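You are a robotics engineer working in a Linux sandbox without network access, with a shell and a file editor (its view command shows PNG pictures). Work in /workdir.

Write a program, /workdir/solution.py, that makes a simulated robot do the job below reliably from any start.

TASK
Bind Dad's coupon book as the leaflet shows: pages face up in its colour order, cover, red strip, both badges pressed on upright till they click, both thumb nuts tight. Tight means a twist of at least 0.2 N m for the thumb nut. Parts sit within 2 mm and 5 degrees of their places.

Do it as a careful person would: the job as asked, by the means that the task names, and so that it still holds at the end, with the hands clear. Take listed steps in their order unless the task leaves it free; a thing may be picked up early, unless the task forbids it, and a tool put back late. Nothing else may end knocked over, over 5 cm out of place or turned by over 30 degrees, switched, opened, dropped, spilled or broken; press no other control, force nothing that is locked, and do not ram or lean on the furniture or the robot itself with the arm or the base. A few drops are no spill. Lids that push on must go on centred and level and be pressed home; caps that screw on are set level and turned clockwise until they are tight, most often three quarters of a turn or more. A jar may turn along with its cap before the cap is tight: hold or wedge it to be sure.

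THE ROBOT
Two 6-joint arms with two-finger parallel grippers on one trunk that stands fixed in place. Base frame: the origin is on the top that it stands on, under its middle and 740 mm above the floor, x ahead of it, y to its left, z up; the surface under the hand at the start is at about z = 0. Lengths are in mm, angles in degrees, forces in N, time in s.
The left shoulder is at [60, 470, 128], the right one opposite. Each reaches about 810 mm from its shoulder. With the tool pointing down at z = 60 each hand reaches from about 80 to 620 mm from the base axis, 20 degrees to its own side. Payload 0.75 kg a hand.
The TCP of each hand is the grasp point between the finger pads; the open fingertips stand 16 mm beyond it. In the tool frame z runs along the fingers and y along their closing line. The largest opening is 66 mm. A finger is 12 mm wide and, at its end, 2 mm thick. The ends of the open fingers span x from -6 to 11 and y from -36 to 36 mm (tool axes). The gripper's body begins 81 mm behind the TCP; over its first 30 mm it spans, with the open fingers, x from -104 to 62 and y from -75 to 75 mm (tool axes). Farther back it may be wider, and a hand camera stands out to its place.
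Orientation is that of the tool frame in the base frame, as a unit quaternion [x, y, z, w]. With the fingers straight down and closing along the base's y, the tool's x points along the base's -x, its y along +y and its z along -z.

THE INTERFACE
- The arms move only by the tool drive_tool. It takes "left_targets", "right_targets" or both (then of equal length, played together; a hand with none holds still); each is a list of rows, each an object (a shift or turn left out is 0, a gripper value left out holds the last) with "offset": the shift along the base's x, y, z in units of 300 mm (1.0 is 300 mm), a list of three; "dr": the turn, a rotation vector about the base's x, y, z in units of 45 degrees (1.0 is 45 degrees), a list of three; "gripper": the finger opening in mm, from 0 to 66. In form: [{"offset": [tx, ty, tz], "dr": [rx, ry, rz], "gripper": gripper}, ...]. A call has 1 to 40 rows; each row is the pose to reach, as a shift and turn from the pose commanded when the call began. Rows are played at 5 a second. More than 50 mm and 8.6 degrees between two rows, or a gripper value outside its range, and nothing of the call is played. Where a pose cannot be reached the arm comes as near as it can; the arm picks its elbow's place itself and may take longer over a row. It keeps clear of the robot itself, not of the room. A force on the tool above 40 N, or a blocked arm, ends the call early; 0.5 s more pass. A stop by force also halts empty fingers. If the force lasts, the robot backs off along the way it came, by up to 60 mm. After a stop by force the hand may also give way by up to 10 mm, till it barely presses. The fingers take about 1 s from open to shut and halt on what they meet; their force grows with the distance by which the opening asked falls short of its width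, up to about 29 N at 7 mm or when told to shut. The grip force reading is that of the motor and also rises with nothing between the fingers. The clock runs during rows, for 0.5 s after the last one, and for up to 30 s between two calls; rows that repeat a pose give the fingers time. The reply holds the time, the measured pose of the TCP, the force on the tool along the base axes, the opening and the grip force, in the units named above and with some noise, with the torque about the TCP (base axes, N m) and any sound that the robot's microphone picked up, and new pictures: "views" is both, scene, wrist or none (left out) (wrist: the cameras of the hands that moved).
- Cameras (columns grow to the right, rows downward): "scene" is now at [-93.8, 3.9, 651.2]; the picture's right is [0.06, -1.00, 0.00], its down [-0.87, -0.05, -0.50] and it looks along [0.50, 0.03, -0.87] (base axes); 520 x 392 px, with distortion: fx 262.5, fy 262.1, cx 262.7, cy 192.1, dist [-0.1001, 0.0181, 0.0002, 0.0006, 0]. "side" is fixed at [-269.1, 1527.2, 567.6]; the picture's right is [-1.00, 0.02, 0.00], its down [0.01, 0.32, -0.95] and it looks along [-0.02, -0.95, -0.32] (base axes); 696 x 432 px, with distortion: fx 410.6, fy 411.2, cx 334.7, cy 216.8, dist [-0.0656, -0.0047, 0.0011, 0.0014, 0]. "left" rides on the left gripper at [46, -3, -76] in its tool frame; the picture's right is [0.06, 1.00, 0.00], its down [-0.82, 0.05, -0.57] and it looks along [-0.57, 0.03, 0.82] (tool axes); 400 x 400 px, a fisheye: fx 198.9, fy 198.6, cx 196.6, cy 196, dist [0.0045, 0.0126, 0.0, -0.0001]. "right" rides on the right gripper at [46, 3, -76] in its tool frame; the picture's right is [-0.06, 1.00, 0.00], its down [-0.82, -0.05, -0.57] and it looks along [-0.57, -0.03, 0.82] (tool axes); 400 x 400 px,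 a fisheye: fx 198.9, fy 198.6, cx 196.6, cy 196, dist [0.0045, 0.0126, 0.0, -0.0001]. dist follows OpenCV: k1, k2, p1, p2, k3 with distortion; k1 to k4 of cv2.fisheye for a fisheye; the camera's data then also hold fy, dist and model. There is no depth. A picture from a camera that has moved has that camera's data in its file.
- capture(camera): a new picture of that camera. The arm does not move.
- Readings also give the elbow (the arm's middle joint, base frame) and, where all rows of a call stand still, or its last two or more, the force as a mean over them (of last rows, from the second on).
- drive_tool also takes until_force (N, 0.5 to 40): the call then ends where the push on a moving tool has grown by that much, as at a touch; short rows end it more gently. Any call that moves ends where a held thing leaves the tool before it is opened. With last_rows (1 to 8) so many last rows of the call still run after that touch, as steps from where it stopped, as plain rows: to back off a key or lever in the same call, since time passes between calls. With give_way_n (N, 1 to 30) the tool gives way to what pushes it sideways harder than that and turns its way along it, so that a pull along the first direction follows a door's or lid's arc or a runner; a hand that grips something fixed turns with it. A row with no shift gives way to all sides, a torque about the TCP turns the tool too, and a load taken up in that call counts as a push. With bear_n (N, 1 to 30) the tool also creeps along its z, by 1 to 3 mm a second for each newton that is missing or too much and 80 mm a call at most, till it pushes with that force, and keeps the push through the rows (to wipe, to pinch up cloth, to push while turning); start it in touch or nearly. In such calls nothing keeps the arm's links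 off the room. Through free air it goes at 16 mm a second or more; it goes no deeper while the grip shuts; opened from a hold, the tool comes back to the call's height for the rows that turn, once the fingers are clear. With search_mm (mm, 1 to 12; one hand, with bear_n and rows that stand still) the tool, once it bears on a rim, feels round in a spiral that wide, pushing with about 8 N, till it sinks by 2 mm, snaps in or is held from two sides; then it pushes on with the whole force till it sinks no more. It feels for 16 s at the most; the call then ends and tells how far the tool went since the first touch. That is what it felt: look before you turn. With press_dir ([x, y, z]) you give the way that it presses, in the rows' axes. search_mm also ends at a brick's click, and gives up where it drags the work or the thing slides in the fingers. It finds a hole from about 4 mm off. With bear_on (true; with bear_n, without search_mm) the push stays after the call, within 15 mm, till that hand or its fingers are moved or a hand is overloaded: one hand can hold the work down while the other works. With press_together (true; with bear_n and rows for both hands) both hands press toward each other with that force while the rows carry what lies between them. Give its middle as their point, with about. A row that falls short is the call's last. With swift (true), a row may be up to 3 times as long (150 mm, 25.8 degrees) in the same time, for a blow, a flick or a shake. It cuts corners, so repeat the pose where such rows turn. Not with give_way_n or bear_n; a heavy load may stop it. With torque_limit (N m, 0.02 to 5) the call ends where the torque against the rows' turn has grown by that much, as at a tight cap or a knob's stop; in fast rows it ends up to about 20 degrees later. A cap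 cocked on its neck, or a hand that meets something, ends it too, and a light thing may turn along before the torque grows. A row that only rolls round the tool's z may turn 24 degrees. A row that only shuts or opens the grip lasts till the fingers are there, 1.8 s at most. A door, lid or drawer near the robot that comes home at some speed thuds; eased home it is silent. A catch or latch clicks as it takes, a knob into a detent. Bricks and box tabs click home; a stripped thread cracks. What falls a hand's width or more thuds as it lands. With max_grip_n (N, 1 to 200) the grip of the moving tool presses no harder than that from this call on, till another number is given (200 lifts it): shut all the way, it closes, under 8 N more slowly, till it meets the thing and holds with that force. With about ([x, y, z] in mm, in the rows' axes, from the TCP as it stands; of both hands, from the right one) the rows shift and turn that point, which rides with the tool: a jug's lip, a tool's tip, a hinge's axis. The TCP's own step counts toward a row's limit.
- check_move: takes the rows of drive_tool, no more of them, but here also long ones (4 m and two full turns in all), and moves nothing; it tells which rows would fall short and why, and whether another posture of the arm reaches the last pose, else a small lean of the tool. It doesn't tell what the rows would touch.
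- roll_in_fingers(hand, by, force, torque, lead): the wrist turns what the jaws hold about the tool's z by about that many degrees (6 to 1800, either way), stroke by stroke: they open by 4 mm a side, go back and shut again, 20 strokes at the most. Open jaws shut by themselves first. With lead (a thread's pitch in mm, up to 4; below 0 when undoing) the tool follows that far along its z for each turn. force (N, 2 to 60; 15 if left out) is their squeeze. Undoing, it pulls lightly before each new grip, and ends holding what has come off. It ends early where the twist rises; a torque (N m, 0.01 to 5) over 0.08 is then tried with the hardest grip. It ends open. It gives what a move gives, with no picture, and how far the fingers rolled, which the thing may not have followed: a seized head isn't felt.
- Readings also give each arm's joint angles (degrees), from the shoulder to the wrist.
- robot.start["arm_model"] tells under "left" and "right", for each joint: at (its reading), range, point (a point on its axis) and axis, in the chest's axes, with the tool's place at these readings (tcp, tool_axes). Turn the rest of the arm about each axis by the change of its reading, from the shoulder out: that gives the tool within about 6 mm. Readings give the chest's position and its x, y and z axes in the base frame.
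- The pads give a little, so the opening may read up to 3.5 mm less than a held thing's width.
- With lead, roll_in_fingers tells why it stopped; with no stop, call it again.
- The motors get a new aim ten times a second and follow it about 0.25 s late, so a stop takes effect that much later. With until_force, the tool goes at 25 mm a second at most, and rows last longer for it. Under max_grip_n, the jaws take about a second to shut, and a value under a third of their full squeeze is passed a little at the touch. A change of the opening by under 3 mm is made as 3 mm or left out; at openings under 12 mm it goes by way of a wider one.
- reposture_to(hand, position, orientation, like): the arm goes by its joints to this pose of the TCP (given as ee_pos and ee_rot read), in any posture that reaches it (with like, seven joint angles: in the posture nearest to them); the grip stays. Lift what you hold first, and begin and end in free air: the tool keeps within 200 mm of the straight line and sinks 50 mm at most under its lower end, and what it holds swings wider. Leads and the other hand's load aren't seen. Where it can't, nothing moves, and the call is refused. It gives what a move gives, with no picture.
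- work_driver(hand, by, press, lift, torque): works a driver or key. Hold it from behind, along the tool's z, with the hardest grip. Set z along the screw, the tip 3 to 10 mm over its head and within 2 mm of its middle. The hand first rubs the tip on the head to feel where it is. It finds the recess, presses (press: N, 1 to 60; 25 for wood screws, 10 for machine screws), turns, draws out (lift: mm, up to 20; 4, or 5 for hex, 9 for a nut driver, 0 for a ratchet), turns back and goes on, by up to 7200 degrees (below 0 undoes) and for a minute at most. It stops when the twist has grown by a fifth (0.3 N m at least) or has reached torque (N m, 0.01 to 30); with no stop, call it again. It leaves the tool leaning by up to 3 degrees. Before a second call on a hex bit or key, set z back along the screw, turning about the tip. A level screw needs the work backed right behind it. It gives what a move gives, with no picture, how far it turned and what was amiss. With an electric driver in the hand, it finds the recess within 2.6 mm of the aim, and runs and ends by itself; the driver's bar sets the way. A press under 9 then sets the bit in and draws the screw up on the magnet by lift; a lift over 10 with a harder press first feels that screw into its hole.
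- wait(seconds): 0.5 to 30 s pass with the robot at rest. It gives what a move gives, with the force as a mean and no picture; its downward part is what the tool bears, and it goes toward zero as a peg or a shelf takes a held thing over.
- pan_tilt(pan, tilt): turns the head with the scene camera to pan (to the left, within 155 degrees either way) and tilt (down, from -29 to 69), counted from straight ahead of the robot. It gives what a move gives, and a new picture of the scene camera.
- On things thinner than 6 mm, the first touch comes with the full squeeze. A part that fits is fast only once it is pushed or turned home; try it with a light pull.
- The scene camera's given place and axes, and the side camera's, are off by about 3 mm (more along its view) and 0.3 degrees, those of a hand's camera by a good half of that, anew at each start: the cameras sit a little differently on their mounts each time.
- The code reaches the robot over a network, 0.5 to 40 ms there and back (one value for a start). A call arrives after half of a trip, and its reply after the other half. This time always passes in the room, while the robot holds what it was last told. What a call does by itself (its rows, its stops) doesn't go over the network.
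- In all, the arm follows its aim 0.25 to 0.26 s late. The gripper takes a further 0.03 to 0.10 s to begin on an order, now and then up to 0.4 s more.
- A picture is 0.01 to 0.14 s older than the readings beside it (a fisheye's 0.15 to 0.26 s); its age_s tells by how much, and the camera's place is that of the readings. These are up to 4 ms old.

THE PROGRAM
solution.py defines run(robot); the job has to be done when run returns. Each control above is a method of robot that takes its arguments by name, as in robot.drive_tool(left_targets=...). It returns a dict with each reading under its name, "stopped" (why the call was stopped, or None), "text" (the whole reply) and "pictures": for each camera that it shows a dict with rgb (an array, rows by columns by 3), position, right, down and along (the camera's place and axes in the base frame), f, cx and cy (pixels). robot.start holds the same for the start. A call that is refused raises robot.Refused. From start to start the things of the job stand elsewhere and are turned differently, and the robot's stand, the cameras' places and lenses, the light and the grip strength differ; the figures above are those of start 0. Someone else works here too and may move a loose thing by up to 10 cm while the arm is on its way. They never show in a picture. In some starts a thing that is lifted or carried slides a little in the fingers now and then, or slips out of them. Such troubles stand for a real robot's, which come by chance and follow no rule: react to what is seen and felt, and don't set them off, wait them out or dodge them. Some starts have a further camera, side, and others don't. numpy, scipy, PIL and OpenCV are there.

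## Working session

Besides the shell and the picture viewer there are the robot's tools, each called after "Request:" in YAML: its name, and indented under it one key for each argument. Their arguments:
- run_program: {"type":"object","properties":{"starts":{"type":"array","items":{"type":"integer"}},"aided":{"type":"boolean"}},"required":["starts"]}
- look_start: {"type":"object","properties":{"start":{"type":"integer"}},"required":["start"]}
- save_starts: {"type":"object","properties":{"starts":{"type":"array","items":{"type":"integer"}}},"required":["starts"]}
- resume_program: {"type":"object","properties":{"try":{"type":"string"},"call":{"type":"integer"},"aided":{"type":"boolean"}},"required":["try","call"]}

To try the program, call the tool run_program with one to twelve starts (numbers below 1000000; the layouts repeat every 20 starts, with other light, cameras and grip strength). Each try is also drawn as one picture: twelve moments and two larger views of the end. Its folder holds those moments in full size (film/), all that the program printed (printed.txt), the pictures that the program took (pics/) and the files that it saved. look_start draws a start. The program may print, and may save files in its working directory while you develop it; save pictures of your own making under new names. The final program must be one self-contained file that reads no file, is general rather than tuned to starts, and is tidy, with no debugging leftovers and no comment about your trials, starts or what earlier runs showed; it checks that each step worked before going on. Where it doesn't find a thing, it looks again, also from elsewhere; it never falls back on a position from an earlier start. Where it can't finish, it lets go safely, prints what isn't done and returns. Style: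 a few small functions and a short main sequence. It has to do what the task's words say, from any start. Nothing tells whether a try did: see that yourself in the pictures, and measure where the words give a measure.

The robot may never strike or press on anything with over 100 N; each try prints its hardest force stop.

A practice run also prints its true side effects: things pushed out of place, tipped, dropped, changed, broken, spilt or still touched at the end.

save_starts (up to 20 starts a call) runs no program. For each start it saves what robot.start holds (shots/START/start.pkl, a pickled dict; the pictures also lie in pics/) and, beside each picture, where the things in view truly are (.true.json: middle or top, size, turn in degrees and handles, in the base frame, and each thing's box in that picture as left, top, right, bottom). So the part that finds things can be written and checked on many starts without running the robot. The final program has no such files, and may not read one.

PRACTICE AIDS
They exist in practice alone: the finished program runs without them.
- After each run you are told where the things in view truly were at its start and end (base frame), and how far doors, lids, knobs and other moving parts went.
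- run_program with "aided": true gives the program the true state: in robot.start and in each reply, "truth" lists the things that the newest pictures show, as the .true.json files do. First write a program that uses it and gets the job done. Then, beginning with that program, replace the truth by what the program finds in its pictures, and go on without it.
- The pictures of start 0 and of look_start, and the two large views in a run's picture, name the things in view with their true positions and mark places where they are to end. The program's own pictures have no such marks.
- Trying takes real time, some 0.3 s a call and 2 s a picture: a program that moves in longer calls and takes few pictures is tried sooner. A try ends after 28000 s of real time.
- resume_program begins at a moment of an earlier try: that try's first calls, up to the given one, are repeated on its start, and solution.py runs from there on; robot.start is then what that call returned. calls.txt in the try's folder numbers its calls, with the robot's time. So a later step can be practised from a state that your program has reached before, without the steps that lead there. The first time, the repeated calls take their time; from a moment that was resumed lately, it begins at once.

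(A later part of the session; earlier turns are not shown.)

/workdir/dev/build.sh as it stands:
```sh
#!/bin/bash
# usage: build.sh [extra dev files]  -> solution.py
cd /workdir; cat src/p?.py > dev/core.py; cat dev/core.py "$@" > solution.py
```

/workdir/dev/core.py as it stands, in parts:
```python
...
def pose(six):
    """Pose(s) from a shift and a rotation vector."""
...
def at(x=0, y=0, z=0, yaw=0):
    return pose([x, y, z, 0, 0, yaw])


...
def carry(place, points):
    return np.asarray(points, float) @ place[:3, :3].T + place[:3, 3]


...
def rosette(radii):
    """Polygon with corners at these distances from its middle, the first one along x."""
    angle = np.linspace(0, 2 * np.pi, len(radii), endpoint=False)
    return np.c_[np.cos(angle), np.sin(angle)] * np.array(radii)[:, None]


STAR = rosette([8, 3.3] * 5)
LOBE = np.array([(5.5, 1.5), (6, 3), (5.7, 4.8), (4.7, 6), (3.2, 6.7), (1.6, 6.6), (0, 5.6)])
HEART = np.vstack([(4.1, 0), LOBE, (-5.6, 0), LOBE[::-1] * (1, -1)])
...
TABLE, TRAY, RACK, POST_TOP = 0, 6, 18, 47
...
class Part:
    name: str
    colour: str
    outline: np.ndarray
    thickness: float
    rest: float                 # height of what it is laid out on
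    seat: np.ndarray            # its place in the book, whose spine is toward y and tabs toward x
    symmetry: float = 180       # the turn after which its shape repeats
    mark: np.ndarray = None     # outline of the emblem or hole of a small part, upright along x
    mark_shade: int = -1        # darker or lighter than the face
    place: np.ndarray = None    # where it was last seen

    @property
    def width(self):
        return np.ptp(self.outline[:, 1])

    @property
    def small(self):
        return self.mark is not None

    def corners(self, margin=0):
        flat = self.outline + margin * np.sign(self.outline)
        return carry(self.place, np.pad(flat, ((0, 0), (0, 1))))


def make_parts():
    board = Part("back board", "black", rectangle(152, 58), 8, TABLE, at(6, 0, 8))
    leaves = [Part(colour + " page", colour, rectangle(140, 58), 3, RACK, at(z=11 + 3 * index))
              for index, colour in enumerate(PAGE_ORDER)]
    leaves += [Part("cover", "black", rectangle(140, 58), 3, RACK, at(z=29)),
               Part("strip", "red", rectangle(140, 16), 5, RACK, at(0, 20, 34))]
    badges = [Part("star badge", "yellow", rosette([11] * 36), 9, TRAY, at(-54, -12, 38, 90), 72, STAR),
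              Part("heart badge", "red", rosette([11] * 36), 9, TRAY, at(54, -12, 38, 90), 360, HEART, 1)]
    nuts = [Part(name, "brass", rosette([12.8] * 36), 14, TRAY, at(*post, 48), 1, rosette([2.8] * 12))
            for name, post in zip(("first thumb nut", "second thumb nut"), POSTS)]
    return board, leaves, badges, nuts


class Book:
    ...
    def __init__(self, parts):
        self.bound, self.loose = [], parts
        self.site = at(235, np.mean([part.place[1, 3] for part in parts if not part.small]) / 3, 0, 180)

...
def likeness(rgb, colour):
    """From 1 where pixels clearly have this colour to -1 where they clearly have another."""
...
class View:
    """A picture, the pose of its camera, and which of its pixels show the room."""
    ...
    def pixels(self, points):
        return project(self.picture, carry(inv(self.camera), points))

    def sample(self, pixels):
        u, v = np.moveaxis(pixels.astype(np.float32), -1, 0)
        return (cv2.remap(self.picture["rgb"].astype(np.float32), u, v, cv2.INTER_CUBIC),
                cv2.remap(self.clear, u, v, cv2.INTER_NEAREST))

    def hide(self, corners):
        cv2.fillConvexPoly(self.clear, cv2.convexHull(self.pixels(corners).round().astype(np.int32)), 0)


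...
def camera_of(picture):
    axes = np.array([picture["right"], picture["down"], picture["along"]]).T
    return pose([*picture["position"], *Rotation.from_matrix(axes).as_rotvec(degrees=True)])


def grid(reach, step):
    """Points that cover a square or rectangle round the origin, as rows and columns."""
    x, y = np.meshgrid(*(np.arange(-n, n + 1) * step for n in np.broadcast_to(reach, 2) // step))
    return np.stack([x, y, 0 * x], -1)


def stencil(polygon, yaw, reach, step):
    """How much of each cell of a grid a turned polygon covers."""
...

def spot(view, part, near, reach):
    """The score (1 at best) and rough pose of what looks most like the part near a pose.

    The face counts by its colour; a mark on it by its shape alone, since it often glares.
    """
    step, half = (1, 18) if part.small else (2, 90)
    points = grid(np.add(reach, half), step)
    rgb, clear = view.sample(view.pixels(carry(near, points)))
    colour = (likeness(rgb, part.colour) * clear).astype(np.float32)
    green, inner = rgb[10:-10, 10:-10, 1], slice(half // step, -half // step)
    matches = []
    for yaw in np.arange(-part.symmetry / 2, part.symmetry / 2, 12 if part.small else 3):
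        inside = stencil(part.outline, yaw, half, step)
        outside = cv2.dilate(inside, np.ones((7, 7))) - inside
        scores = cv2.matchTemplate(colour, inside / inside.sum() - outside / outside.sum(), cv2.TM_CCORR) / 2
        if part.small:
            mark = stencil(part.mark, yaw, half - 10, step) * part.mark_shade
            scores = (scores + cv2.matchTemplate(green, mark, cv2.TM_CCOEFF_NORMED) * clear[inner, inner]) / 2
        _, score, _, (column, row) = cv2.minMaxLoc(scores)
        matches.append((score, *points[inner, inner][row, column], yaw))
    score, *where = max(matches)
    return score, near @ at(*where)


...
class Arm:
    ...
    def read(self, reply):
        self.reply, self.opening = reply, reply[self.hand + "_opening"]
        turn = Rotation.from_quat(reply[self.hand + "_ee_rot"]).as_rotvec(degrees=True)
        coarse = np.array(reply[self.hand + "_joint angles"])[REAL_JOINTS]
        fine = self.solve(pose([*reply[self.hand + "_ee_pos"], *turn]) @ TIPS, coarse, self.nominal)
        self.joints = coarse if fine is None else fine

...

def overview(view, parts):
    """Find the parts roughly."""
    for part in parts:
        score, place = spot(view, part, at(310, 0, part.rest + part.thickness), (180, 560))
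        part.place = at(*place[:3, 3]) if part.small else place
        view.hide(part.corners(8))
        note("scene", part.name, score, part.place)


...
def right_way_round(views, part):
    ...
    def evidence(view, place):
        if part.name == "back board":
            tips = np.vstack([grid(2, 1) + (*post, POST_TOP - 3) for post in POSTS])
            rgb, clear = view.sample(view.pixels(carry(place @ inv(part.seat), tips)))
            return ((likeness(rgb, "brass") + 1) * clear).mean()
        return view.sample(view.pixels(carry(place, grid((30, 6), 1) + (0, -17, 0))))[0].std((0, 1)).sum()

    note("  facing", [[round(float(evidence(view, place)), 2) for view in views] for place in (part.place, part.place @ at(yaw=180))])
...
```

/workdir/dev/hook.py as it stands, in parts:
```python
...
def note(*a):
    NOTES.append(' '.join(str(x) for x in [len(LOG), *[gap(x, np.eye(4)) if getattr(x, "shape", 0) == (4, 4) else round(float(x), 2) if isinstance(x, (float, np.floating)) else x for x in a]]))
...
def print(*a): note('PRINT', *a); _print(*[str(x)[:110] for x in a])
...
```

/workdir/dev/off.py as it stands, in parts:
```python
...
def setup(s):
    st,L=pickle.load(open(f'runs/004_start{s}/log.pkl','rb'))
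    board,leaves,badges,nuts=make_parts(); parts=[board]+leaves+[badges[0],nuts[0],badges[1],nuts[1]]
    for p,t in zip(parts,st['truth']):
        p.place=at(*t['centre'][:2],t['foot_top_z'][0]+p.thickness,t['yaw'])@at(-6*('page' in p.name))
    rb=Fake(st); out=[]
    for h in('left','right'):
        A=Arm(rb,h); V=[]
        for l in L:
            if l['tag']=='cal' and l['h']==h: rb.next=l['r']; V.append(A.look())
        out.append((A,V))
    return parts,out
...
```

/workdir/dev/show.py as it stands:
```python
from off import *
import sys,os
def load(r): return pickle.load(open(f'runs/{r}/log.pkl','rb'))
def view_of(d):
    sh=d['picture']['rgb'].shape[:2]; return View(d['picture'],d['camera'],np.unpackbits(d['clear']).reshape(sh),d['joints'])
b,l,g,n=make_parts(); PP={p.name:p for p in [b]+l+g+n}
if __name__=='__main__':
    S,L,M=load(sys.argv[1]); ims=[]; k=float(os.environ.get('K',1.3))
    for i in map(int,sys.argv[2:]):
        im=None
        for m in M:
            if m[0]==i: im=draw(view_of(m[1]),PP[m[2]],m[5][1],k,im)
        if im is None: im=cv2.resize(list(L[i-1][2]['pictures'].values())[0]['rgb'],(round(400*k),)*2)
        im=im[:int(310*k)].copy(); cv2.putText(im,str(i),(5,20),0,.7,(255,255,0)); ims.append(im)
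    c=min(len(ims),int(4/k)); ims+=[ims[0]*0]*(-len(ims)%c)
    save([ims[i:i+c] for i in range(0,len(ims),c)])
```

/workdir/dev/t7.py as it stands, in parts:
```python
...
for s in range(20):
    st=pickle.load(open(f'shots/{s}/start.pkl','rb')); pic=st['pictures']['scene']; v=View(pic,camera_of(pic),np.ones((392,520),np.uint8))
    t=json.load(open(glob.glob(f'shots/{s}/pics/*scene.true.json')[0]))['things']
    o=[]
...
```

View /workdir/v/a.png

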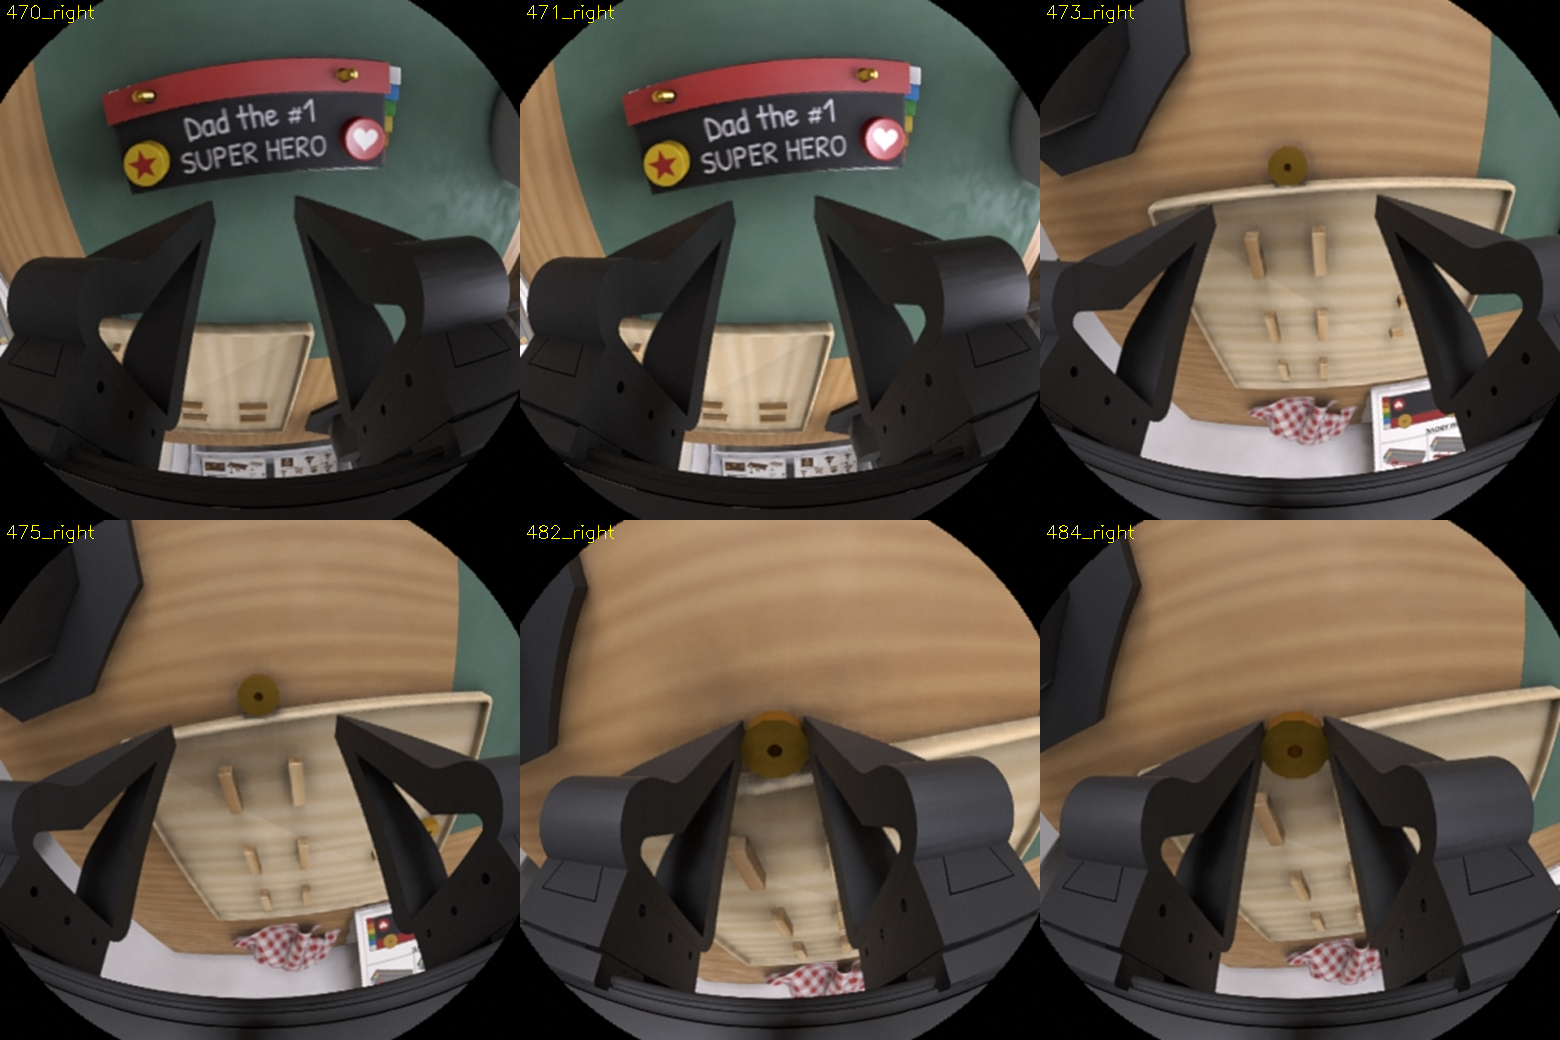

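```bash
cd /workdir && cat > dev/tr.py <<'EOF'
# tr.py RUN first last names...: truth and readings
import pickle,sys
S,L,M=pickle.load(open(f'runs/{sys.argv[1]}/log.pkl','rb'))
for i in range(int(sys.argv[2]),int(sys.argv[3])+1):
    n,kw,r=L[i-1]; h='left' if 'left_targets' in kw else 'right'
    print(i,r['clock'],r[h+'_ee_pos'],r[h+'_ft_force'],r[h+'_torque'][2],r[h+'_opening'],[(t['centre'],t['yaw'],t['tilt']) for t in r.get('truth',[]) if any(x in t['name'] for x in sys.argv[4:])])
EOF
python3 dev/tr.py 025_start8 350 381 star front | sed 's/\.0//g'; python3 dev/tr.py 025_start8 450 453 star; for s in 5 9; do sed -n '/CHECKPOINT 9/,/CHECKPOINT 11/p' runs/025_start$s/notes.txt | grep -E "held|cover|PRESS|TEXT|STOP|SEATED" | sed 's/  */ /g' | cut -c1-120 | head -24; done; python3 dev/show.py 025_start8 353 381 431 433 450 464
```

```text
350 764.2 [224.4, 233.3, 23.2] [0.1, -2.4, 13] 09 21 [([246, 1, 29], -178, 0), ([219, 230, 11], -97, 0)]
351 766 [227.4, 232.5, 50.1] [0.1, 0.1, -6.6] -03 21 [([246, 1, 29], -178, 0), ([222, 229, 37], -97, 0)]
352 769.8 [252.5, -25.8, 75.8] [-3.3, 8.1, 0.2] 0 21 [([246, 1, 29], -178, 0), ([247, -31, 62], -178, 1)]
353 770.5 [252.5, -25.8, 75.7] [-3.3, 7.7, 1.9] 05 21 [([246, 1, 29], -178, 0), ([247, -31, 62], -178, 1)]
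354 772.2 [307.4, 20.7, 61.3] [9.1, -16.1, -1.5] 03 21 [([246, 1, 29], -178, 0), ([302, 16, 48], -178, 1)]
355 773.1 [307.5, 20.5, 53.3] [0.6, -0.9, 3.9] -01 21 [([246, 1, 29], -178, 0), ([303, 16, 40], -178, 0)]
356 775.8 [304.5, 20.1, 52.3] [-2.2, 2.7, 2.4] 02 21 [([246, 1, 29], -178, 0), ([299, 15, 39], -178, 1)]
357 778.5 [304.5, 20.3, 54] [0.2, -0.4, 3.9] 02 21 [([246, 1, 29], -178, 0), ([300, 15, 41], -178, 0)]
358 779.9 [304.2, 20, 47.7] [0.4, -2.4, 6.7] 06 21 [([246, 1, 29], -178, 0), ([299, 15, 34], -178, 0)]
359 781.8 [304.4, 20.3, 46.7] [1.7, -3.8, 20.5] 02 21 [([246, 1, 30], -178, 1), ([300, 16, 33], -178, 0)]
360 783.1 [306.2, 17.4, 50.9] [2.6, -6, -1.8] 03 21 [([247, 1, 29], -179, 0), ([301, 13, 38], -178, 1)]
361 800.8 [301.6, 20.7, 46.5] [6.7, -11.5, 11.5] 03 21 [([244, 0, 29], -177, 1), ([297, 15, 34], -177, 3)]
362 802.3 [295.4, 28, 47.6] [-1.1, 4.4, -1.7] -05 21 [([238, 6, 29], -175, 0), ([291, 23, 34], -177, 1)]
363 804.5 [235, -19.7, 58] [-0.9, 1.2, 4.2] -02 21 [([236, 8, 29], -174, 0), ([229, -24, 44], -177, 1)]
364 805.2 [235, -19.7, 58] [-0.6, 2.5, 2.2] -02 21 [([236, 8, 29], -174, 0), ([229, -24, 44], -177, 1)]
365 806.9 [288, 37.3, 53.4] [6.9, -13.4, -2] 07 21 [([236, 8, 29], -174, 0), ([283, 33, 40], -173, 1)]
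366 807.8 [290, 34.5, 50.3] [-0.1, 0.9, 13.3] 0 21 [([237, 7, 30], -174, 1), ([285, 30, 37], -174, 1)]
367 810.5 [284.3, 30.4, 50.4] [0.4, -4.2, 15.5] 08 21 [([237, 7, 29], -174, 0), ([279, 26, 37], -174, 0)]
368 813.2 [294, 34.5, 51.1] [0.6, -1.3, 7.6] 03 21 [([237, 7, 29], -174, 0), ([289, 30, 38], -174, 2)]
369 816 [292.8, 34.5, 50.8] [-2.9, 2.1, 7.1] 04 21 [([237, 7, 30], -175, 1), ([288, 30, 37], -174, 1)]
370 818.7 [293.9, 32.9, 50.9] [2.5, -5.8, 7.1] 02 21 [([237, 7, 29], -175, 0), ([289, 29, 38], -174, 2)]
371 821.4 [294.3, 33.9, 51.6] [0.5, -2.7, 3.2] 04 21 [([237, 7, 29], -175, 0), ([289, 30, 38], -174, 2)]
372 824.1 [293.8, 33.2, 54.2] [1, -1.4, 4.1] 01 21 [([237, 7, 29], -175, 0), ([289, 29, 41], -174, 1)]
373 826.8 [294.1, 31.8, 52.9] [-2.8, 4.4, 1.8] -02 21 [([237, 7, 29], -175, 0), ([289, 27, 40], -173, 1)]
374 829.6 [292.9, 30.8, 56.1] [0.4, -1.5, 3.9] 02 21 [([237, 7, 29], -175, 0), ([288, 26, 43], -174, 1)]
375 830.9 [294.3, 30.4, 50.5] [1.4, -3.3, 9] 07 21 [([238, 7, 30], -175, 1), ([289, 26, 37], -174, 1)]
376 832.8 [294.7, 30.4, 49.1] [-2.4, 5.2, 22.3] -02 21 [([238, 7, 30], -175, 2), ([290, 26, 36], -174, 5)]
377 834.1 [295.8, 29.6, 49.6] [4.8, -9.2, -3.3] 03 21 [([238, 7, 29], -175, 0), ([291, 25, 38], -173, 10)]
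378 852 [297.3, 25.8, 46.5] [-3.4, 11.4, 7.9] -02 21 [([240, 5, 29], -175, 0), ([293, 21, 34], -173, 8)]
379 853.5 [291.7, 29.8, 47.6] [0.7, 2.2, -4] -09 21 [([234, 8, 29], -174, 0), ([287, 25, 35], -173, 6)]
380 855.7 [231.8, -15.6, 57.8] [-4.2, 12.1, 0.1] -04 21 [([233, 8, 29], -174, 0), ([226, -20, 45], -176, 5)]
381 856.4 [231.8, -15.6, 57.8] [-4.7, 13.6, 0.4] -04 21 [([233, 8, 29], -174, 0), ([226, -20, 45], -176, 5)]
450 993.5 [234.4, 195.0, 34.9] [-1.9, 3.5, 1.3] 0.02 35.7 [([228.0, 193.0, 11.0], -94.0, 0)]
451 995.3 [236.7, 189.1, 31.9] [-5.0, 9.9, 37.0] -0.04 33.9 [([230.0, 188.0, 10.0], -94.0, 0)]
452 996.2 [238.0, 187.4, 32.2] [0.7, -1.2, -0.9] -0.02 17.1 [([227.0, 177.0, 11.0], -86.0, 0)]
453 997.5 [264.2, 179.3, 68.2] [0.3, -0.1, -5.4] -0.03 32.4 [([227.0, 177.0, 11.0], -86.0, 0)]
378 SEATED? star badge [-38.16 155.54 -26.38 0. 0. 97.96]
386 held star badge 1.0 [ 0.57 0.2 4.41 -0.08 0.27 0.23]
389 held star badge 1.0 [ 0.57 0.24 4.46 -0.08 0.28 0.39]
389 cover 0.9 [ 0.02 -0.04 -0.13 -0.03 0.01 0.05]
399 PRESSED False [293.57 -25.16 44.22 -0.08 -0.83 -94.6 ]
400 TEXT the left tool went since the first touch: [3.9, -8.9, -4.2]
403 held star badge 0.78 [ 0.59 0.19 6.6 -0.08 0.29 -0.16]
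405 held star badge 0.84 [ 0.59 0.19 6.46 -0.08 0.3 -0.27]
462 SEATED? star badge [-36.52 204.33 -23.41 0. 0. 92.41]
469 held star badge 1.0 [ 1.22 0.03 4.52 -0. 0.36 0.46]
472 held star badge 0.95 [1.22 0.13 4.38 0. 0.37 0.53]
472 cover 1.0 [-0.34 -0.99 0.29 0.05 -0.04 0.63]
481 TEXT heard: snap
482 PRESSED True [291.58 18.29 37.91 0.08 -0.34 -93.7 ]
488 SEATED? star badge [-0.01 -0.2 0.02 0. 0. 0.07]
497 SEATED? heart badge [ 269.6 -190.96 -23.35 0. 0. 92.63]
505 held heart badge 0.93 [ 1.03 0.04 5.08 -0.19 0.03 -0.83]
508 held heart badge 0.93 [ 1.03 0.03 5.07 -0.18 0.03 -0.65]
508 cover 0.78 [ 0.36 -0.4 0.04 0.01 0.01 -0.17]
514 TEXT heard: snap
515 PRESSED True [184.42 27.13 40.79 0.22 -0.14 -91.79]
521 SEATED? heart badge [ 0.67 3.08 -1.03 0. 0. 0.8 ]Traceback (most recent call last):
  File "/workdir/dev/show.py", line 13, in <module>
    if im is None: im=cv2.resize(list(L[i-1][2]['pictures'].values())[0]['rgb'],(round(400*k),)*2)
                                 ~~~~~~~~~~~~~~~~~~~~~~~~~~~~~~~~~~~~^^^
IndexError: list index out of range
```

View /workdir/v/a.png

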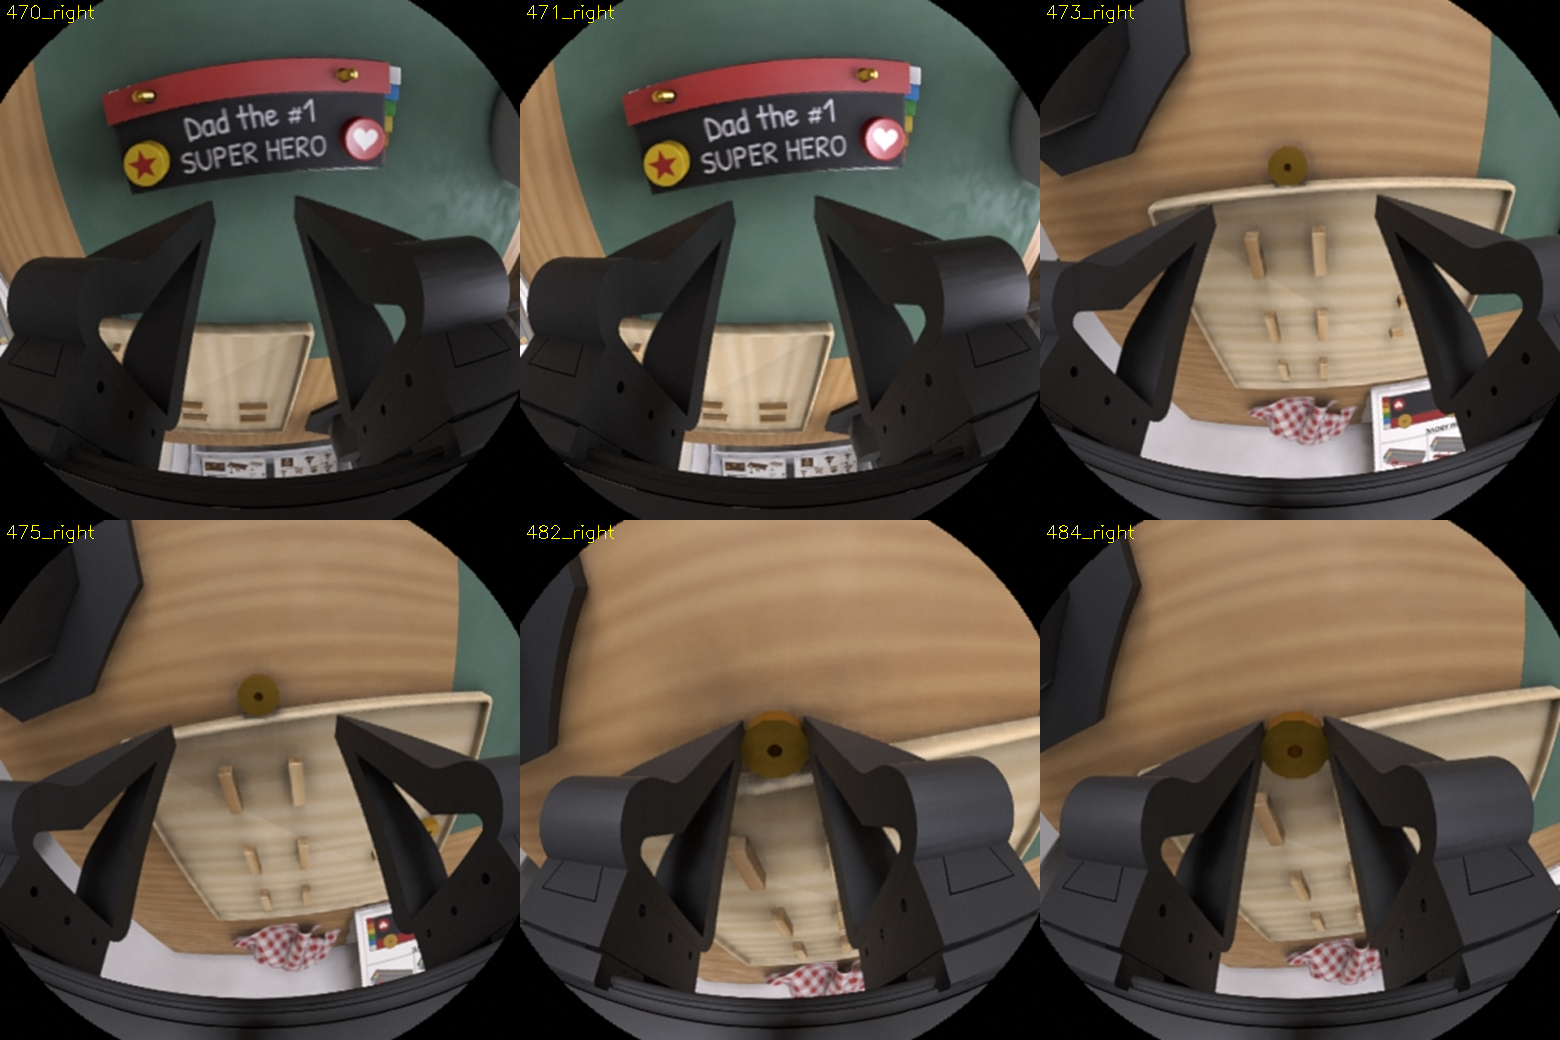

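```bash
cd /workdir && sed -i 's/        im=None$/        im=None\n        while not L[i-1][2]["pictures"]: i+=1/' dev/show.py; python3 dev/tr.py 025_start5 396 400 star front | sed 's/\.0\b//g'; python3 dev/tr.py 025_start9 479 484 star front | sed 's/\.0\b//g';  python3 dev/tr.py 025_start9 512 517 heart front | sed 's/\.0\b//g'; python3 dev/tr.py 025_start9 545 546 back nut | sed 's/\.0\b//g';  python3 dev/tr.py 025_start9 565 573 back nut | sed 's/\.0\b//g'; sed -n '/^566/,$p' runs/025_start9/notes.txt | grep -v settle | sed 's/  */ /g; s/first thumb //' | cut -c1-150 | head -64
```

```text
396 881.9 [289.1, -30.5, 57.2] [1, -4.3, 3.3] 0 21.1 [([239, -34, 29], 175, 0), ([294, -26, 44], 175, 0)]
397 883.3 [289.4, -30.5, 50] [1.3, -0.9, 4.5] 0.03 21.1 [([239, -34, 29], 175, 0), ([294, -26, 37], 175, 0)]
398 885.2 [289, -30, 45.7] [-0.8, 0.7, 15.7] 0.01 21.1 [([239, -33, 30], 176, 1), ([294, -25, 33], 175, 0)]
399 886.7 [290.9, -32.5, 52.3] [-1.9, 2.8, -5.5] -0.01 21.1 [([239, -33, 29], 175, 0), ([296, -28, 39], 175, 1)]
400 904.6 [297.3, -46, 46] [-2.3, 1.4, 13.5] -0.07 21.1 [([240, -34, 29], 173, 0), ([302, -41, 34], 174, 7)]
479 1064.9 [297.7, 27.6, 54.3] [0.7, -2.8, 3.5] 0.05 21 [([240, 11, 29], 177, 0), ([295, 22, 42], 177, 0)]
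480 1066.3 [297.7, 27.6, 49.3] [-0.9, 1.4, 7.2] 0.04 21 [([240, 11, 29], 177, 0), ([295, 22, 37], 177, 0)]
481 1068.3 [297.4, 28.1, 44.8] [0, 0.7, 21.4] 0 21 [([240, 13, 29], 178, 0), ([294, 23, 33], 177, 0)]
482 1069.6 [298.7, 25.9, 48] [-2.6, 2.2, -6] 0.01 21 [([241, 11, 32], 178, 1), ([296, 21, 36], 177, 1)]
483 1071.2 [299.7, 25.8, 47.9] [3.7, -6.9, -3.5] 0.06 32.1 [([241, 11, 29], 178, 0), ([296, 21, 33], 177, 0)]
484 1073.1 [299.3, 27.1, 75] [0, -0.6, -7.2] -0.02 32.1 [([241, 11, 29], 178, 0), ([296, 21, 33], 177, 0)]
512 1139.3 [189.4, 25.3, 53.8] [-0.3, 1.8, 5.1] -0.07 21 [([241, 11, 29], 178, 0), ([188, 25, 42], 178, 1)]
513 1140.6 [189.5, 25.8, 46.7] [0.5, 2.2, 3.8] -0.03 21 [([242, 11, 29], 177, 0), ([188, 26, 35], 178, 1)]
514 1142.6 [189.5, 25.7, 44.1] [0.6, 2.4, 20] -0.08 21 [([241, 11, 29], 177, 1), ([188, 26, 33], 178, 1)]
515 1144.1 [189.6, 27.5, 48.7] [1.3, 5.7, -3.7] -0.05 21 [([242, 13, 34], 177, 0), ([188, 28, 37], 178, 1)]
516 1145.6 [190.1, 27.7, 48.7] [0.5, 3.9, -2.8] 0 32.1 [([242, 13, 29], 177, 0), ([189, 28, 33], 178, 0)]
517 1147.6 [190.1, 27.1, 73.2] [0.4, 0.3, -6.9] 0.02 32.1 [([242, 13, 29], 177, 0), ([189, 28, 33], 178, 0)]
545 1206.8 [285.9, -8.3, 64] [2, 6, 13.6] -0.02 23.1 [([235, 13, 23], 177, 0), ([286, -8, 54], 111, 1), ([350, -167, 13], -90, 0)]
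546 1207.6 [286, -8.1, 64] [2.5, 6.2, 13.5] -0.04 23.1 [([236, 13, 23], 177, 0), ([286, -8, 54], 111, 1), ([350, -167, 13], -90, 0)]
565 1248.6 [286.3, -9.2, 57.3] [1.7, 3.8, 3.8] -0.05 23.1 [([236, 14, 23], 177, 0), ([286, -9, 47], 112, 1), ([350, -167, 13], -90, 0)]
566 1249.3 [286.3, -9.2, 57.2] [1.8, 3.6, 4] -0.07 23.1 [([236, 14, 23], 177, 0), ([286, -9, 47], 112, 1), ([350, -167, 13], -90, 0)]
567 1250.3 [286.5, -8.5, 56.6] [0.8, 1.8, 6.4] -0.04 23 [([236, 14, 24], 177, 1), ([286, -8, 46], 112, 1), ([350, -167, 13], -90, 0)]
568 1251.5 [286.6, -8.9, 55.8] [-3.9, -9, 7.9] -0.02 23 [([236, 14, 23], 178, 0), ([286, -9, 45], 112, 0), ([350, -167, 13], -90, 0)]
569 1253.8 [286.3, -9.8, 55.6] [-2.4, -7.4, 1.3] 0.07 23 [([235, 13, 23], 177, 0), ([285, -10, 45], 18, 0), ([350, -167, 13], -90, 0)]
570 1255 [286, -8, 58.2] [-4.9, -10.8, -4.9] 0.04 23 [([235, 15, 26], 177, 0), ([285, -8, 48], 18, 0), ([350, -167, 13], -90, 0)]
571 1257.3 [286, -8, 58.3] [-3.9, -5, -1.4] -0.01 36 [([235, 15, 23], 177, 0), ([285, -8, 45], 18, 0), ([350, -167, 13], -90, 0)]
572 1259.3 [285.9, -8.1, 81.3] [-0.1, 0.8, -6.7] -0.03 36 [([235, 15, 23], 177, 0), ([285, -8, 45], 18, 0), ([350, -167, 13], -90, 0)]
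573 1262.8 [321.8, -10.5, 123.3] [-9.7, -16.8, -4.6] 0.02 65.9 [([235, 15, 23], 177, 0), ([285, -8, 45], 18, 0), ([350, -167, 13], -90, 0)]
566 held nut 0.9 [ 1.41 0.17 9.52 -0. -0.02 -0.05]
566 PROBE nut [ 1.09 -0.97 -8.22 0.09 -0.25 0.09]
574 see nut 0.75 1.0 [281.41 -6.48 54.47 -0. -0. -95.4 ] [ 0.11 1.71 -0.87 0.03 0.34 -0.44]
576 see nut 0.83 1.0 [281.67 -6.55 53.38 0. 0. -95.78] [ 0.25 -0.07 -1.09 0. -0. -0.38]
576 measured nut 1.0 [281.58 -6.52 53.25] -93.02 [-0. 0.01]
576 SEATED? nut [-1.2 0.38 4.68 0. 0. 88.95]
581 see nut 0.86 1.0 [281.46 -7.08 53.24 0.01 0.01 -93.42] [-0.12 -0.56 -0. 0.01 0. -0.41]
583 gripped nut 23.0 [-0.19 -0.69 4.82 -0.24 0.22 42.05]
584 rolling [282.08 -7.72 47.82] [-2.0, -5.1, 8.8] [0.36, 0.04, -0.03] -159.24
585 rolled [281.34 -8.95 47.11] [2.4, 3.9, 2.8] [-0.19, 0.17, 0.02] 160.58
595 see nut 0.82 1.0 [281.45 -8.69 52.59 -0.01 0. -0.68] [ 0.8 -0.12 -0.06 -0.01 0. -0.68]
597 gripped nut 23.0 [ 0.1 0.86 4.85 -0.16 -0.34 135.07]
598 rolling [281.65 -9.21 44.81] [0.7, 2.4, 9.4] [-0.02, 0.14, -0.04] -159.31
599 rolled [279.48 -8.9 44.62] [-2.4, -6.0, -1.5] [0.41, -0.23, 0.05] 160.54
608 see nut 0.84 1.0 [280.39 -9.03 52.18 0. 0. -0.2 ] [-0.78 0.4 0.2 0. 0. -0.2 ]
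610 gripped nut 23.1 [ 0.02 -0.19 5.27 -0.16 -0.03 135.51]
611 rolling [281.2 -8.73 46.81] [3.3, 5.8, 14.1] [-0.31, 0.26, -0.05] -159.19
612 rolled [279.51 -7.79 46.43] [2.5, 5.4, 2.4] [-0.21, 0.04, 0.02] 160.54
621 see nut 0.74 0.98 [279.89 -9.08 51.48 -0.01 -0.01 -0.37] [ 0.25 -0.43 -0.1 -0.01 -0.01 -0.37]
623 gripped nut 23.2 [ 1.67 1.09 5.24 -0.01 -0.2 134.98]
624 rolling [280.66 -8.28 45.21] [2.2, 3.0, 9.5] [-0.26, 0.19, 0.01] -159.53
625 rolled [279.64 -7.92 44.22] [1.0, 3.5, 0.1] [0.45, -0.06, 0.06] 160.6
634 see nut 0.81 1.0 [278.91 -9.56 50.83 -0. -0.01 -1.12] [-1.54 0.45 -0.05 -0. -0.01 -1.12]
636 gripped nut 23.2 [ 0.99 -2.27 4.92 0.13 0.1 134.23]
637 rolling [281.6 -10.07 45.1 ] [3.9, 7.7, 11.2] [-0.27, 0.2, -0.04] -159.54
638 rolled [280.43 -9.29 44.72] [1.0, -0.7, 1.4] [-0.03, -0.05, -0.01] 160.22
647 see nut 0.58 0.96 [280.16 -10.98 50.35 0.01 -0. -0.65] [ 2.08 -0.91 0.12 0.01 -0. -0.65]
649 gripped nut 23.0 [ 0.11 1.43 5.17 -0.15 0.12 134.71]
650 rolling [279.65 -10.66 43.77] [-3.0, -5.6, 8.5] [0.11, 0.05, 0.01] -159.36
651 rolled [277.82 -9.56 43.19] [-2.7, -6.7, -0.4] [0.49, -0.09, -0.02] 160.6
660 see nut 0.69 0.96 [277.62 -11.4 49.65 -0. -0. -0.22] [-1.51 -1.39 -0.1 -0. -0. -0.22]
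662 gripped nut 23.1 [ 3.11 0.56 4.55 -0.16 -0.33 135.03]
663 rolling [280.11 -9.11 44.49] [5.0, 11.3, 12.8] [-0.34, 0.23, -0.04] -159.61
664 rolled [277.4 -8.38 44.21] [-0.7, -2.1, 0.8] [0.26, 0.09, 0.06] 160.09
674 see nut 0.53 0.94 [276.86 -12.52 49. 0. 0. -0.17] [-0.8 -0.5 -0.05 0. 0. -0.17]
676 gripped nut 23.7 [ 1.36 -1.1 4.07 -0.6 -0.16 135.21]
677 rolling [278.2 -12.33 44.24] [-3.4, -8.4, 8.7] [0.09, 0.03, -0.08] -159.19
678 rolled [280.14 -13.36 44.15] [-5.4, -11.8, 0.0] [0.36, -0.18, 0.09] 160.2
687 see nut 0.49 0.98 [279.98 -15.12 48.37 0.01 -0. -0.14] [ 1.19 -0.5 -0.03 0.01 -0. -0.14]
689 gripped nut 23.2 [ 0.12 0.96 4.63 -0.45 -0.15 135.51]
690 rolling [280.06 -14.56 43.23] [-2.9, -6.2, 6.8] [0.36, -0.02, -0.05] -159.11
691 rolled [279.74 -13.79 42.95] [-1.6, -2.5, 1.8] [0.31, 0.06, 0.13] 160.11
700 see nut 0.6 0.98 [279.03 -14.55 47.87 0.01 0.01 -0.6 ] [-1.21 -0.18 0.11 0.01 0.01 -0.6 ]
702 gripped nut 23.2 [ 2.53 -1.45 5.05 -0.75 -0.15 135.41]
703 rolling [281.68 -13.81 41.95] [-5.1, -8.4, 7.1] [0.43, -0.02, -0.11] -159.18
704 rolled [279.15 -13.07 41.83] [-1.6, -2.2, -0.2] [0.15, -0.04, 0.07] 160.0
713 see nut 0.51 0.96 [278.69 -15.69 47.68 0. 0.01 0.06] [1.16 0.17 0.41 0. 0.01 0.06]
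715 gripped nut 23.2 [ -0.87 0.73 5.66 -0.17 -0.15 135.82]
716 rolling [278.54 -15.95 41.61] [-1.9, -4.1, 9.6] [0.27, 0.07, -0.07] -159.01
717 rolled [276.1 -14.38 41.4 ] [-0.6, 0.7, 3.0] [-0.12, 0.11, 0.06] 160.15
727 see nut 0.57 0.98 [275.62 -13.87 47.41 0. 0.01 -0.28] [-1.25 -0.29 0.33 0. 0.01 -0.28]
729 gripped nut 23.7 [ -0.27 -2.61 7.71 -0.02 0.15 135.13]
730 rolling [277.59 -16.37 38.49] [-0.4, -1.5, 7.3] [-0.12, 0.1, -0.14] -159.03
731 rolled [273.61 -14.66 38.39] [-2.9, -3.0, -0.4] [0.34, -0.18, 0.12] 160.02
734 PRINT Not done: nut, second thumb nut (the first thumb nut does not get tight).
```

```bash
cd /workdir && cat > dev/t21.py <<'EOF'
from off import *
import core,glob,json
core.note=lambda *a:None
for f in sorted(glob.glob('shots/*/start.pkl'),key=lambda f:int(f.split('/')[1])):
    s=pickle.load(open(f,'rb')); pic=s['pictures']['scene']; v=View(pic,camera_of(pic),np.ones(pic['rgb'].shape[:2],np.uint8))
    T=json.load(open(glob.glob(f.replace('start.pkl','pics/*scene.true.json'))[0])); T=T if isinstance(T,list) else T['things']
    b,l,g,n=make_parts(); out=[]
    for t in T:
        if t['name'] in('star badge','thumb nut'):
            near=at(*t['centre'][:2],t['foot_top_z'][1]); sc,p=spot(v,n[0],near,15); sc2,_=spot(v,g[0],near,15)
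            c=v.sample(v.pixels(carry(p,grid(3,1))))[0].mean((0,1))+10; r=v.sample(v.pixels(carry(p,np.pad(rosette([8.5]*12),((0,0),(0,1)))[None])))[0].mean((0,1))+10
            out.append(f"{t['name'][:4]} {sc:.2f} {sc2:.2f} red {np.log(c[0]/c[1]):.2f} {np.log(c[0]/c[1])-np.log(r[0]/r[1]):.2f}")
        if 'board' in t['name']:
            near=at(*t['centre'][:2],8); sc,p=spot(v,b,near,25); near[2,3]=21; sc2,_=spot(v,l[6],near,25)
            out.append(f"{t['name'][5:9]} {sc:.2f} {sc2:.2f}")
    print(f.split('/')[1],' | '.join(out))
EOF
python3 dev/t21.py
```

```text
0 back 0.90 0.85 | fron 0.70 0.76 | star 0.68 0.64 red 0.50 0.34 | thum 0.78 0.54 red 0.24 0.02 | thum 0.72 0.59 red 0.21 0.03
1 back 0.83 0.74 | fron 0.73 0.81 | star 0.65 0.61 red 0.49 0.34 | thum 0.66 0.56 red 0.24 0.04 | thum 0.69 0.60 red 0.22 0.03
2 back 0.88 0.80 | fron 0.73 0.80 | star 0.69 0.63 red 0.60 0.44 | thum 0.81 0.47 red 0.28 0.01 | thum 0.78 0.57 red 0.28 0.05
3 back 0.82 0.74 | fron 0.76 0.82 | star 0.66 0.56 red 0.59 0.36 | thum 0.76 0.46 red 0.34 0.05 | thum 0.74 0.53 red 0.31 0.04
4 back 0.85 0.76 | fron 0.63 0.70 | star 0.65 0.60 red 0.59 0.43 | thum 0.76 0.53 red 0.26 0.06 | thum 0.70 0.61 red 0.25 0.07
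5 back 0.84 0.77 | fron 0.77 0.82 | star 0.68 0.60 red 0.49 0.30 | thum 0.72 0.55 red 0.28 0.05 | thum 0.66 0.58 red 0.23 0.02
6 back 0.85 0.79 | fron 0.79 0.83 | star 0.66 0.53 red 0.64 0.46 | thum 0.79 0.48 red 0.29 0.03 | thum 0.75 0.54 red 0.29 0.04
7 back 0.86 0.80 | fron 0.66 0.71 | star 0.69 0.62 red 0.65 0.51 | thum 0.76 0.56 red 0.23 0.03 | thum 0.74 0.50 red 0.24 0.06
8 back 0.90 0.84 | fron 0.75 0.80 | star 0.69 0.64 red 0.69 0.54 | thum 0.75 0.47 red 0.26 0.04 | thum 0.76 0.49 red 0.26 0.04
9 back 0.86 0.78 | fron 0.70 0.76 | star 0.64 0.59 red 0.60 0.39 | thum 0.81 0.47 red 0.32 0.05 | thum 0.71 0.51 red 0.29 0.03
10 back 0.80 0.74 | fron 0.78 0.84 | star 0.66 0.59 red 0.44 0.25 | thum 0.78 0.53 red 0.27 0.01 | thum 0.62 0.57 red 0.25 0.03
11 back 0.82 0.76 | fron 0.61 0.63 | star 0.67 0.61 red 0.51 0.37 | thum 0.76 0.55 red 0.19 0.02 | thum 0.73 0.57 red 0.21 0.04
12 back 0.87 0.82 | fron 0.76 0.82 | star 0.68 0.63 red 0.71 0.55 | thum 0.81 0.47 red 0.29 0.04 | thum 0.76 0.50 red 0.25 0.02
13 back 0.90 0.85 | fron 0.67 0.73 | star 0.69 0.63 red 0.53 0.38 | thum 0.77 0.56 red 0.25 0.04 | thum 0.73 0.62 red 0.23 0.03
14 back 0.81 0.78 | fron 0.81 0.85 | star 0.71 0.58 red 0.56 0.38 | thum 0.81 0.54 red 0.31 0.06 | thum 0.78 0.56 red 0.25 0.04
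15 back 0.86 0.78 | fron 0.70 0.74 | star 0.67 0.64 red 0.53 0.37 | thum 0.77 0.55 red 0.26 0.01 | thum 0.69 0.59 red 0.24 0.03
16 back 0.85 0.82 | fron 0.78 0.84 | star 0.67 0.58 red 0.54 0.35 | thum 0.81 0.51 red 0.29 0.06 | thum 0.74 0.55 red 0.25 0.03
17 back 0.82 0.75 | fron 0.58 0.62 | star 0.68 0.64 red 0.52 0.39 | thum 0.77 0.56 red 0.23 0.03 | thum 0.74 0.60 red 0.22 0.04
18 back 0.87 0.83 | fron 0.77 0.82 | star 0.65 0.59 red 0.42 0.27 | thum 0.70 0.55 red 0.21 0.01 | thum 0.69 0.62 red 0.19 0.02
19 back 0.84 0.82 | fron 0.78 0.82 | star 0.70 0.63 red 0.65 0.44 | thum 0.77 0.45 red 0.33 0.03 | thum 0.77 0.51 red 0.33 0.02
```

```bash
cd /workdir && python3 - <<'EOF'
def sub(p,*pairs):
    s=open(p).read()
    for a,b in zip(pairs[::2],pairs[1::2]):
        assert s.count(a)==1,(p,a,s.count(a)); s=s.replace(a,b)
    open(p,'w').write(s)
open('dev/ed.py','w').write('''import re
def sub(p,*pairs):
    p='/workdir/src/'+p+'.py'; s=open(p).read()
    for a,b in zip(pairs[::2],pairs[1::2]):
        assert s.count(a)==1,(p,a,s.count(a)); s=s.replace(a,b)
    open(p,'w').write(s)
def put(p,name,text):
    "replace a def (top level or method) by text"
    p='/workdir/src/'+p+'.py'; s=open(p).read()
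    m=re.search(r'^( *)def '+name+r'\\(.*?\\n(?=\\n+(?!\\1 )(?: *\\S|\\Z)|\\Z)',s,re.S|re.M); assert m,name
    open(p,'w').write(s[:m.start()]+text.strip('\\n')+'\\n'+s[m.end():] if text else s[:m.start()]+s[m.end():].lstrip('\\n'))
''')
import sys; sys.path.insert(0,'dev')
from ed import *
sub('p1','    mark_shade: int = -1        # darker or lighter than the face\n','    tint: tuple = None          # how the mark differs from the face in red, green and blue\n',
'''    badges = [Part("star badge", "yellow", rosette([11] * 36), 9, TRAY, at(-54, -12, 38, 90), 72, STAR),
              Part("heart badge", "red", rosette([11] * 36), 9, TRAY, at(54, -12, 38, 90), 360, HEART, 1)]
    nuts = [Part(name, "brass", rosette([12.8] * 36), 14, TRAY, at(*post, 48), 1, rosette([2.8] * 12))
''','''    badges = [Part("star badge", "yellow", BADGE, 9, TRAY, at(-54, -12, 38, 90), 72, STAR, (1, -1, 0)),
              Part("heart badge", "red", BADGE, 9, TRAY, at(54, -12, 38, 90), 360, HEART, (0, 1, 0))]
    nuts = [Part(name, "brass", NUT, 14, TRAY, at(*post, 48), 1, BORE, (-1, 0, 0))
''','STAR = rosette([8, 3.3] * 5)\n','BADGE, NUT, BORE = rosette([11] * 36), rosette([12.8] * 36), rosette([2.8] * 12)\nSTAR = rosette([8, 3.3] * 5)\n',
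') / 3, 0, 180)',') / 4, 0, 180)')
put('p2','spot','''
def spot(view, part, near, reach):
    """The score (1 at best) and rough pose of what looks most like the part near a pose."""
    step, half = (1, 18) if part.small else (2, 90)
    points, inner = grid(np.add(reach, half), step), slice(half // step, -half // step)
    rgb, clear = view.sample(view.pixels(carry(near, points)))
    colour = (likeness(rgb, part.colour) * clear).astype(np.float32)
    if part.small:
        shade = (np.log(rgb[10:-10, 10:-10].clip(0) + 10) @ part.tint).astype(np.float32)
    matches = []
    for yaw in np.arange(-part.symmetry / 2, part.symmetry / 2, 12 if part.small else 3):
        inside = stencil(part.outline, yaw, half, step)
        outside = cv2.dilate(inside, np.ones((7, 7))) - inside
        scores = cv2.matchTemplate(colour, inside / inside.sum() - outside / outside.sum(), cv2.TM_CCORR) / 2
        if part.small:
            marks = cv2.matchTemplate(shade, stencil(part.mark, yaw, half - 10, step), cv2.TM_CCOEFF_NORMED)
            scores = (scores + marks * clear[inner, inner]) / 2
        _, score, _, (column, row) = cv2.minMaxLoc(scores)
        matches.append((score, *points[inner, inner][row, column], yaw))
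    score, *where = max(matches)
    return score, near @ at(*where)
''')
put('p4','overview','''
def contrast(view, place):
    """How much print shows round a place."""
    return view.sample(view.pixels(carry(place, grid((30, 6), 1))))[0].std((0, 1)).sum()


def overview(view, parts):
    """Find the parts roughly. Of the two black ones, the cover is that with the print."""
    board, cover = (part for part in parts if part.colour == "black")
    for order in parts, parts[1:] + parts[:1]:
        view.clear[:] = 1
        for part in order:
            score, place = spot(view, part, at(310, 0, part.rest + part.thickness), (180, 560))
            part.place = at(*place[:3, 3]) if part.small else place
            view.hide(part.corners(8))
            note("scene", part.name, score, part.place)
        if contrast(view, cover.place) > contrast(view, board.place):
            return
''')
sub('p4','        return view.sample(view.pixels(carry(place, grid((30, 6), 1) + (0, -17, 0))))[0].std((0, 1)).sum()\n','        return contrast(view, place @ at(0, -17))\n')
EOF
cat > dev/t21.py <<'EOF'
from off import *
import core,glob,json,sys
core.note=lambda *a:None
for f in sorted(glob.glob('shots/*/start.pkl'),key=lambda f:int(f.split('/')[1])):
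    s=pickle.load(open(f,'rb')); pic=s['pictures']['scene']; v=View(pic,camera_of(pic),np.ones(pic['rgb'].shape[:2],np.uint8))
    T=json.load(open(glob.glob(f.replace('start.pkl','pics/*scene.true.json'))[0])); T=T if isinstance(T,list) else T['things']
    b,l,g,n=make_parts(); out=[]
    for t in T:
        if t['name'] in('star badge','thumb nut'):
            near=at(*t['centre'][:2],t['foot_top_z'][1]); sc,p=spot(v,n[0],near,15); sc2,_=spot(v,g[0],near,15)
            out.append(f"{t['name'][:4]} {sc:.2f} {sc2:.2f}")
        if 'board' in t['name']:
            near=at(*t['centre'][:2],8); sc,p=spot(v,b,near,25); out.append(f"{t['name'][5:9]} {contrast(v,p):.0f}")
    print(f.split('/')[1],' | '.join(out))
EOF
dev/build.sh dev/hook.py; python3 dev/t21.py | awk 'NR%2==1'
```

```text
0 back 5 | fron 64 | star 0.68 0.62 | thum 0.77 0.42 | thum 0.72 0.56
2 back 7 | fron 108 | star 0.69 0.61 | thum 0.81 0.34 | thum 0.78 0.51
4 back 8 | fron 92 | star 0.68 0.59 | thum 0.76 0.49 | thum 0.71 0.56
6 back 34 | fron 105 | star 0.66 0.52 | thum 0.80 0.42 | thum 0.76 0.51
8 back 8 | fron 101 | star 0.70 0.62 | thum 0.77 0.42 | thum 0.76 0.41
10 back 5 | fron 61 | star 0.68 0.59 | thum 0.78 0.37 | thum 0.63 0.51
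12 back 6 | fron 121 | star 0.68 0.61 | thum 0.82 0.41 | thum 0.77 0.41
14 back 4 | fron 74 | star 0.71 0.57 | thum 0.82 0.50 | thum 0.79 0.55
16 back 6 | fron 72 | star 0.66 0.57 | thum 0.81 0.49 | thum 0.74 0.48
18 back 9 | fron 62 | star 0.65 0.58 | thum 0.72 0.36 | thum 0.70 0.49
```

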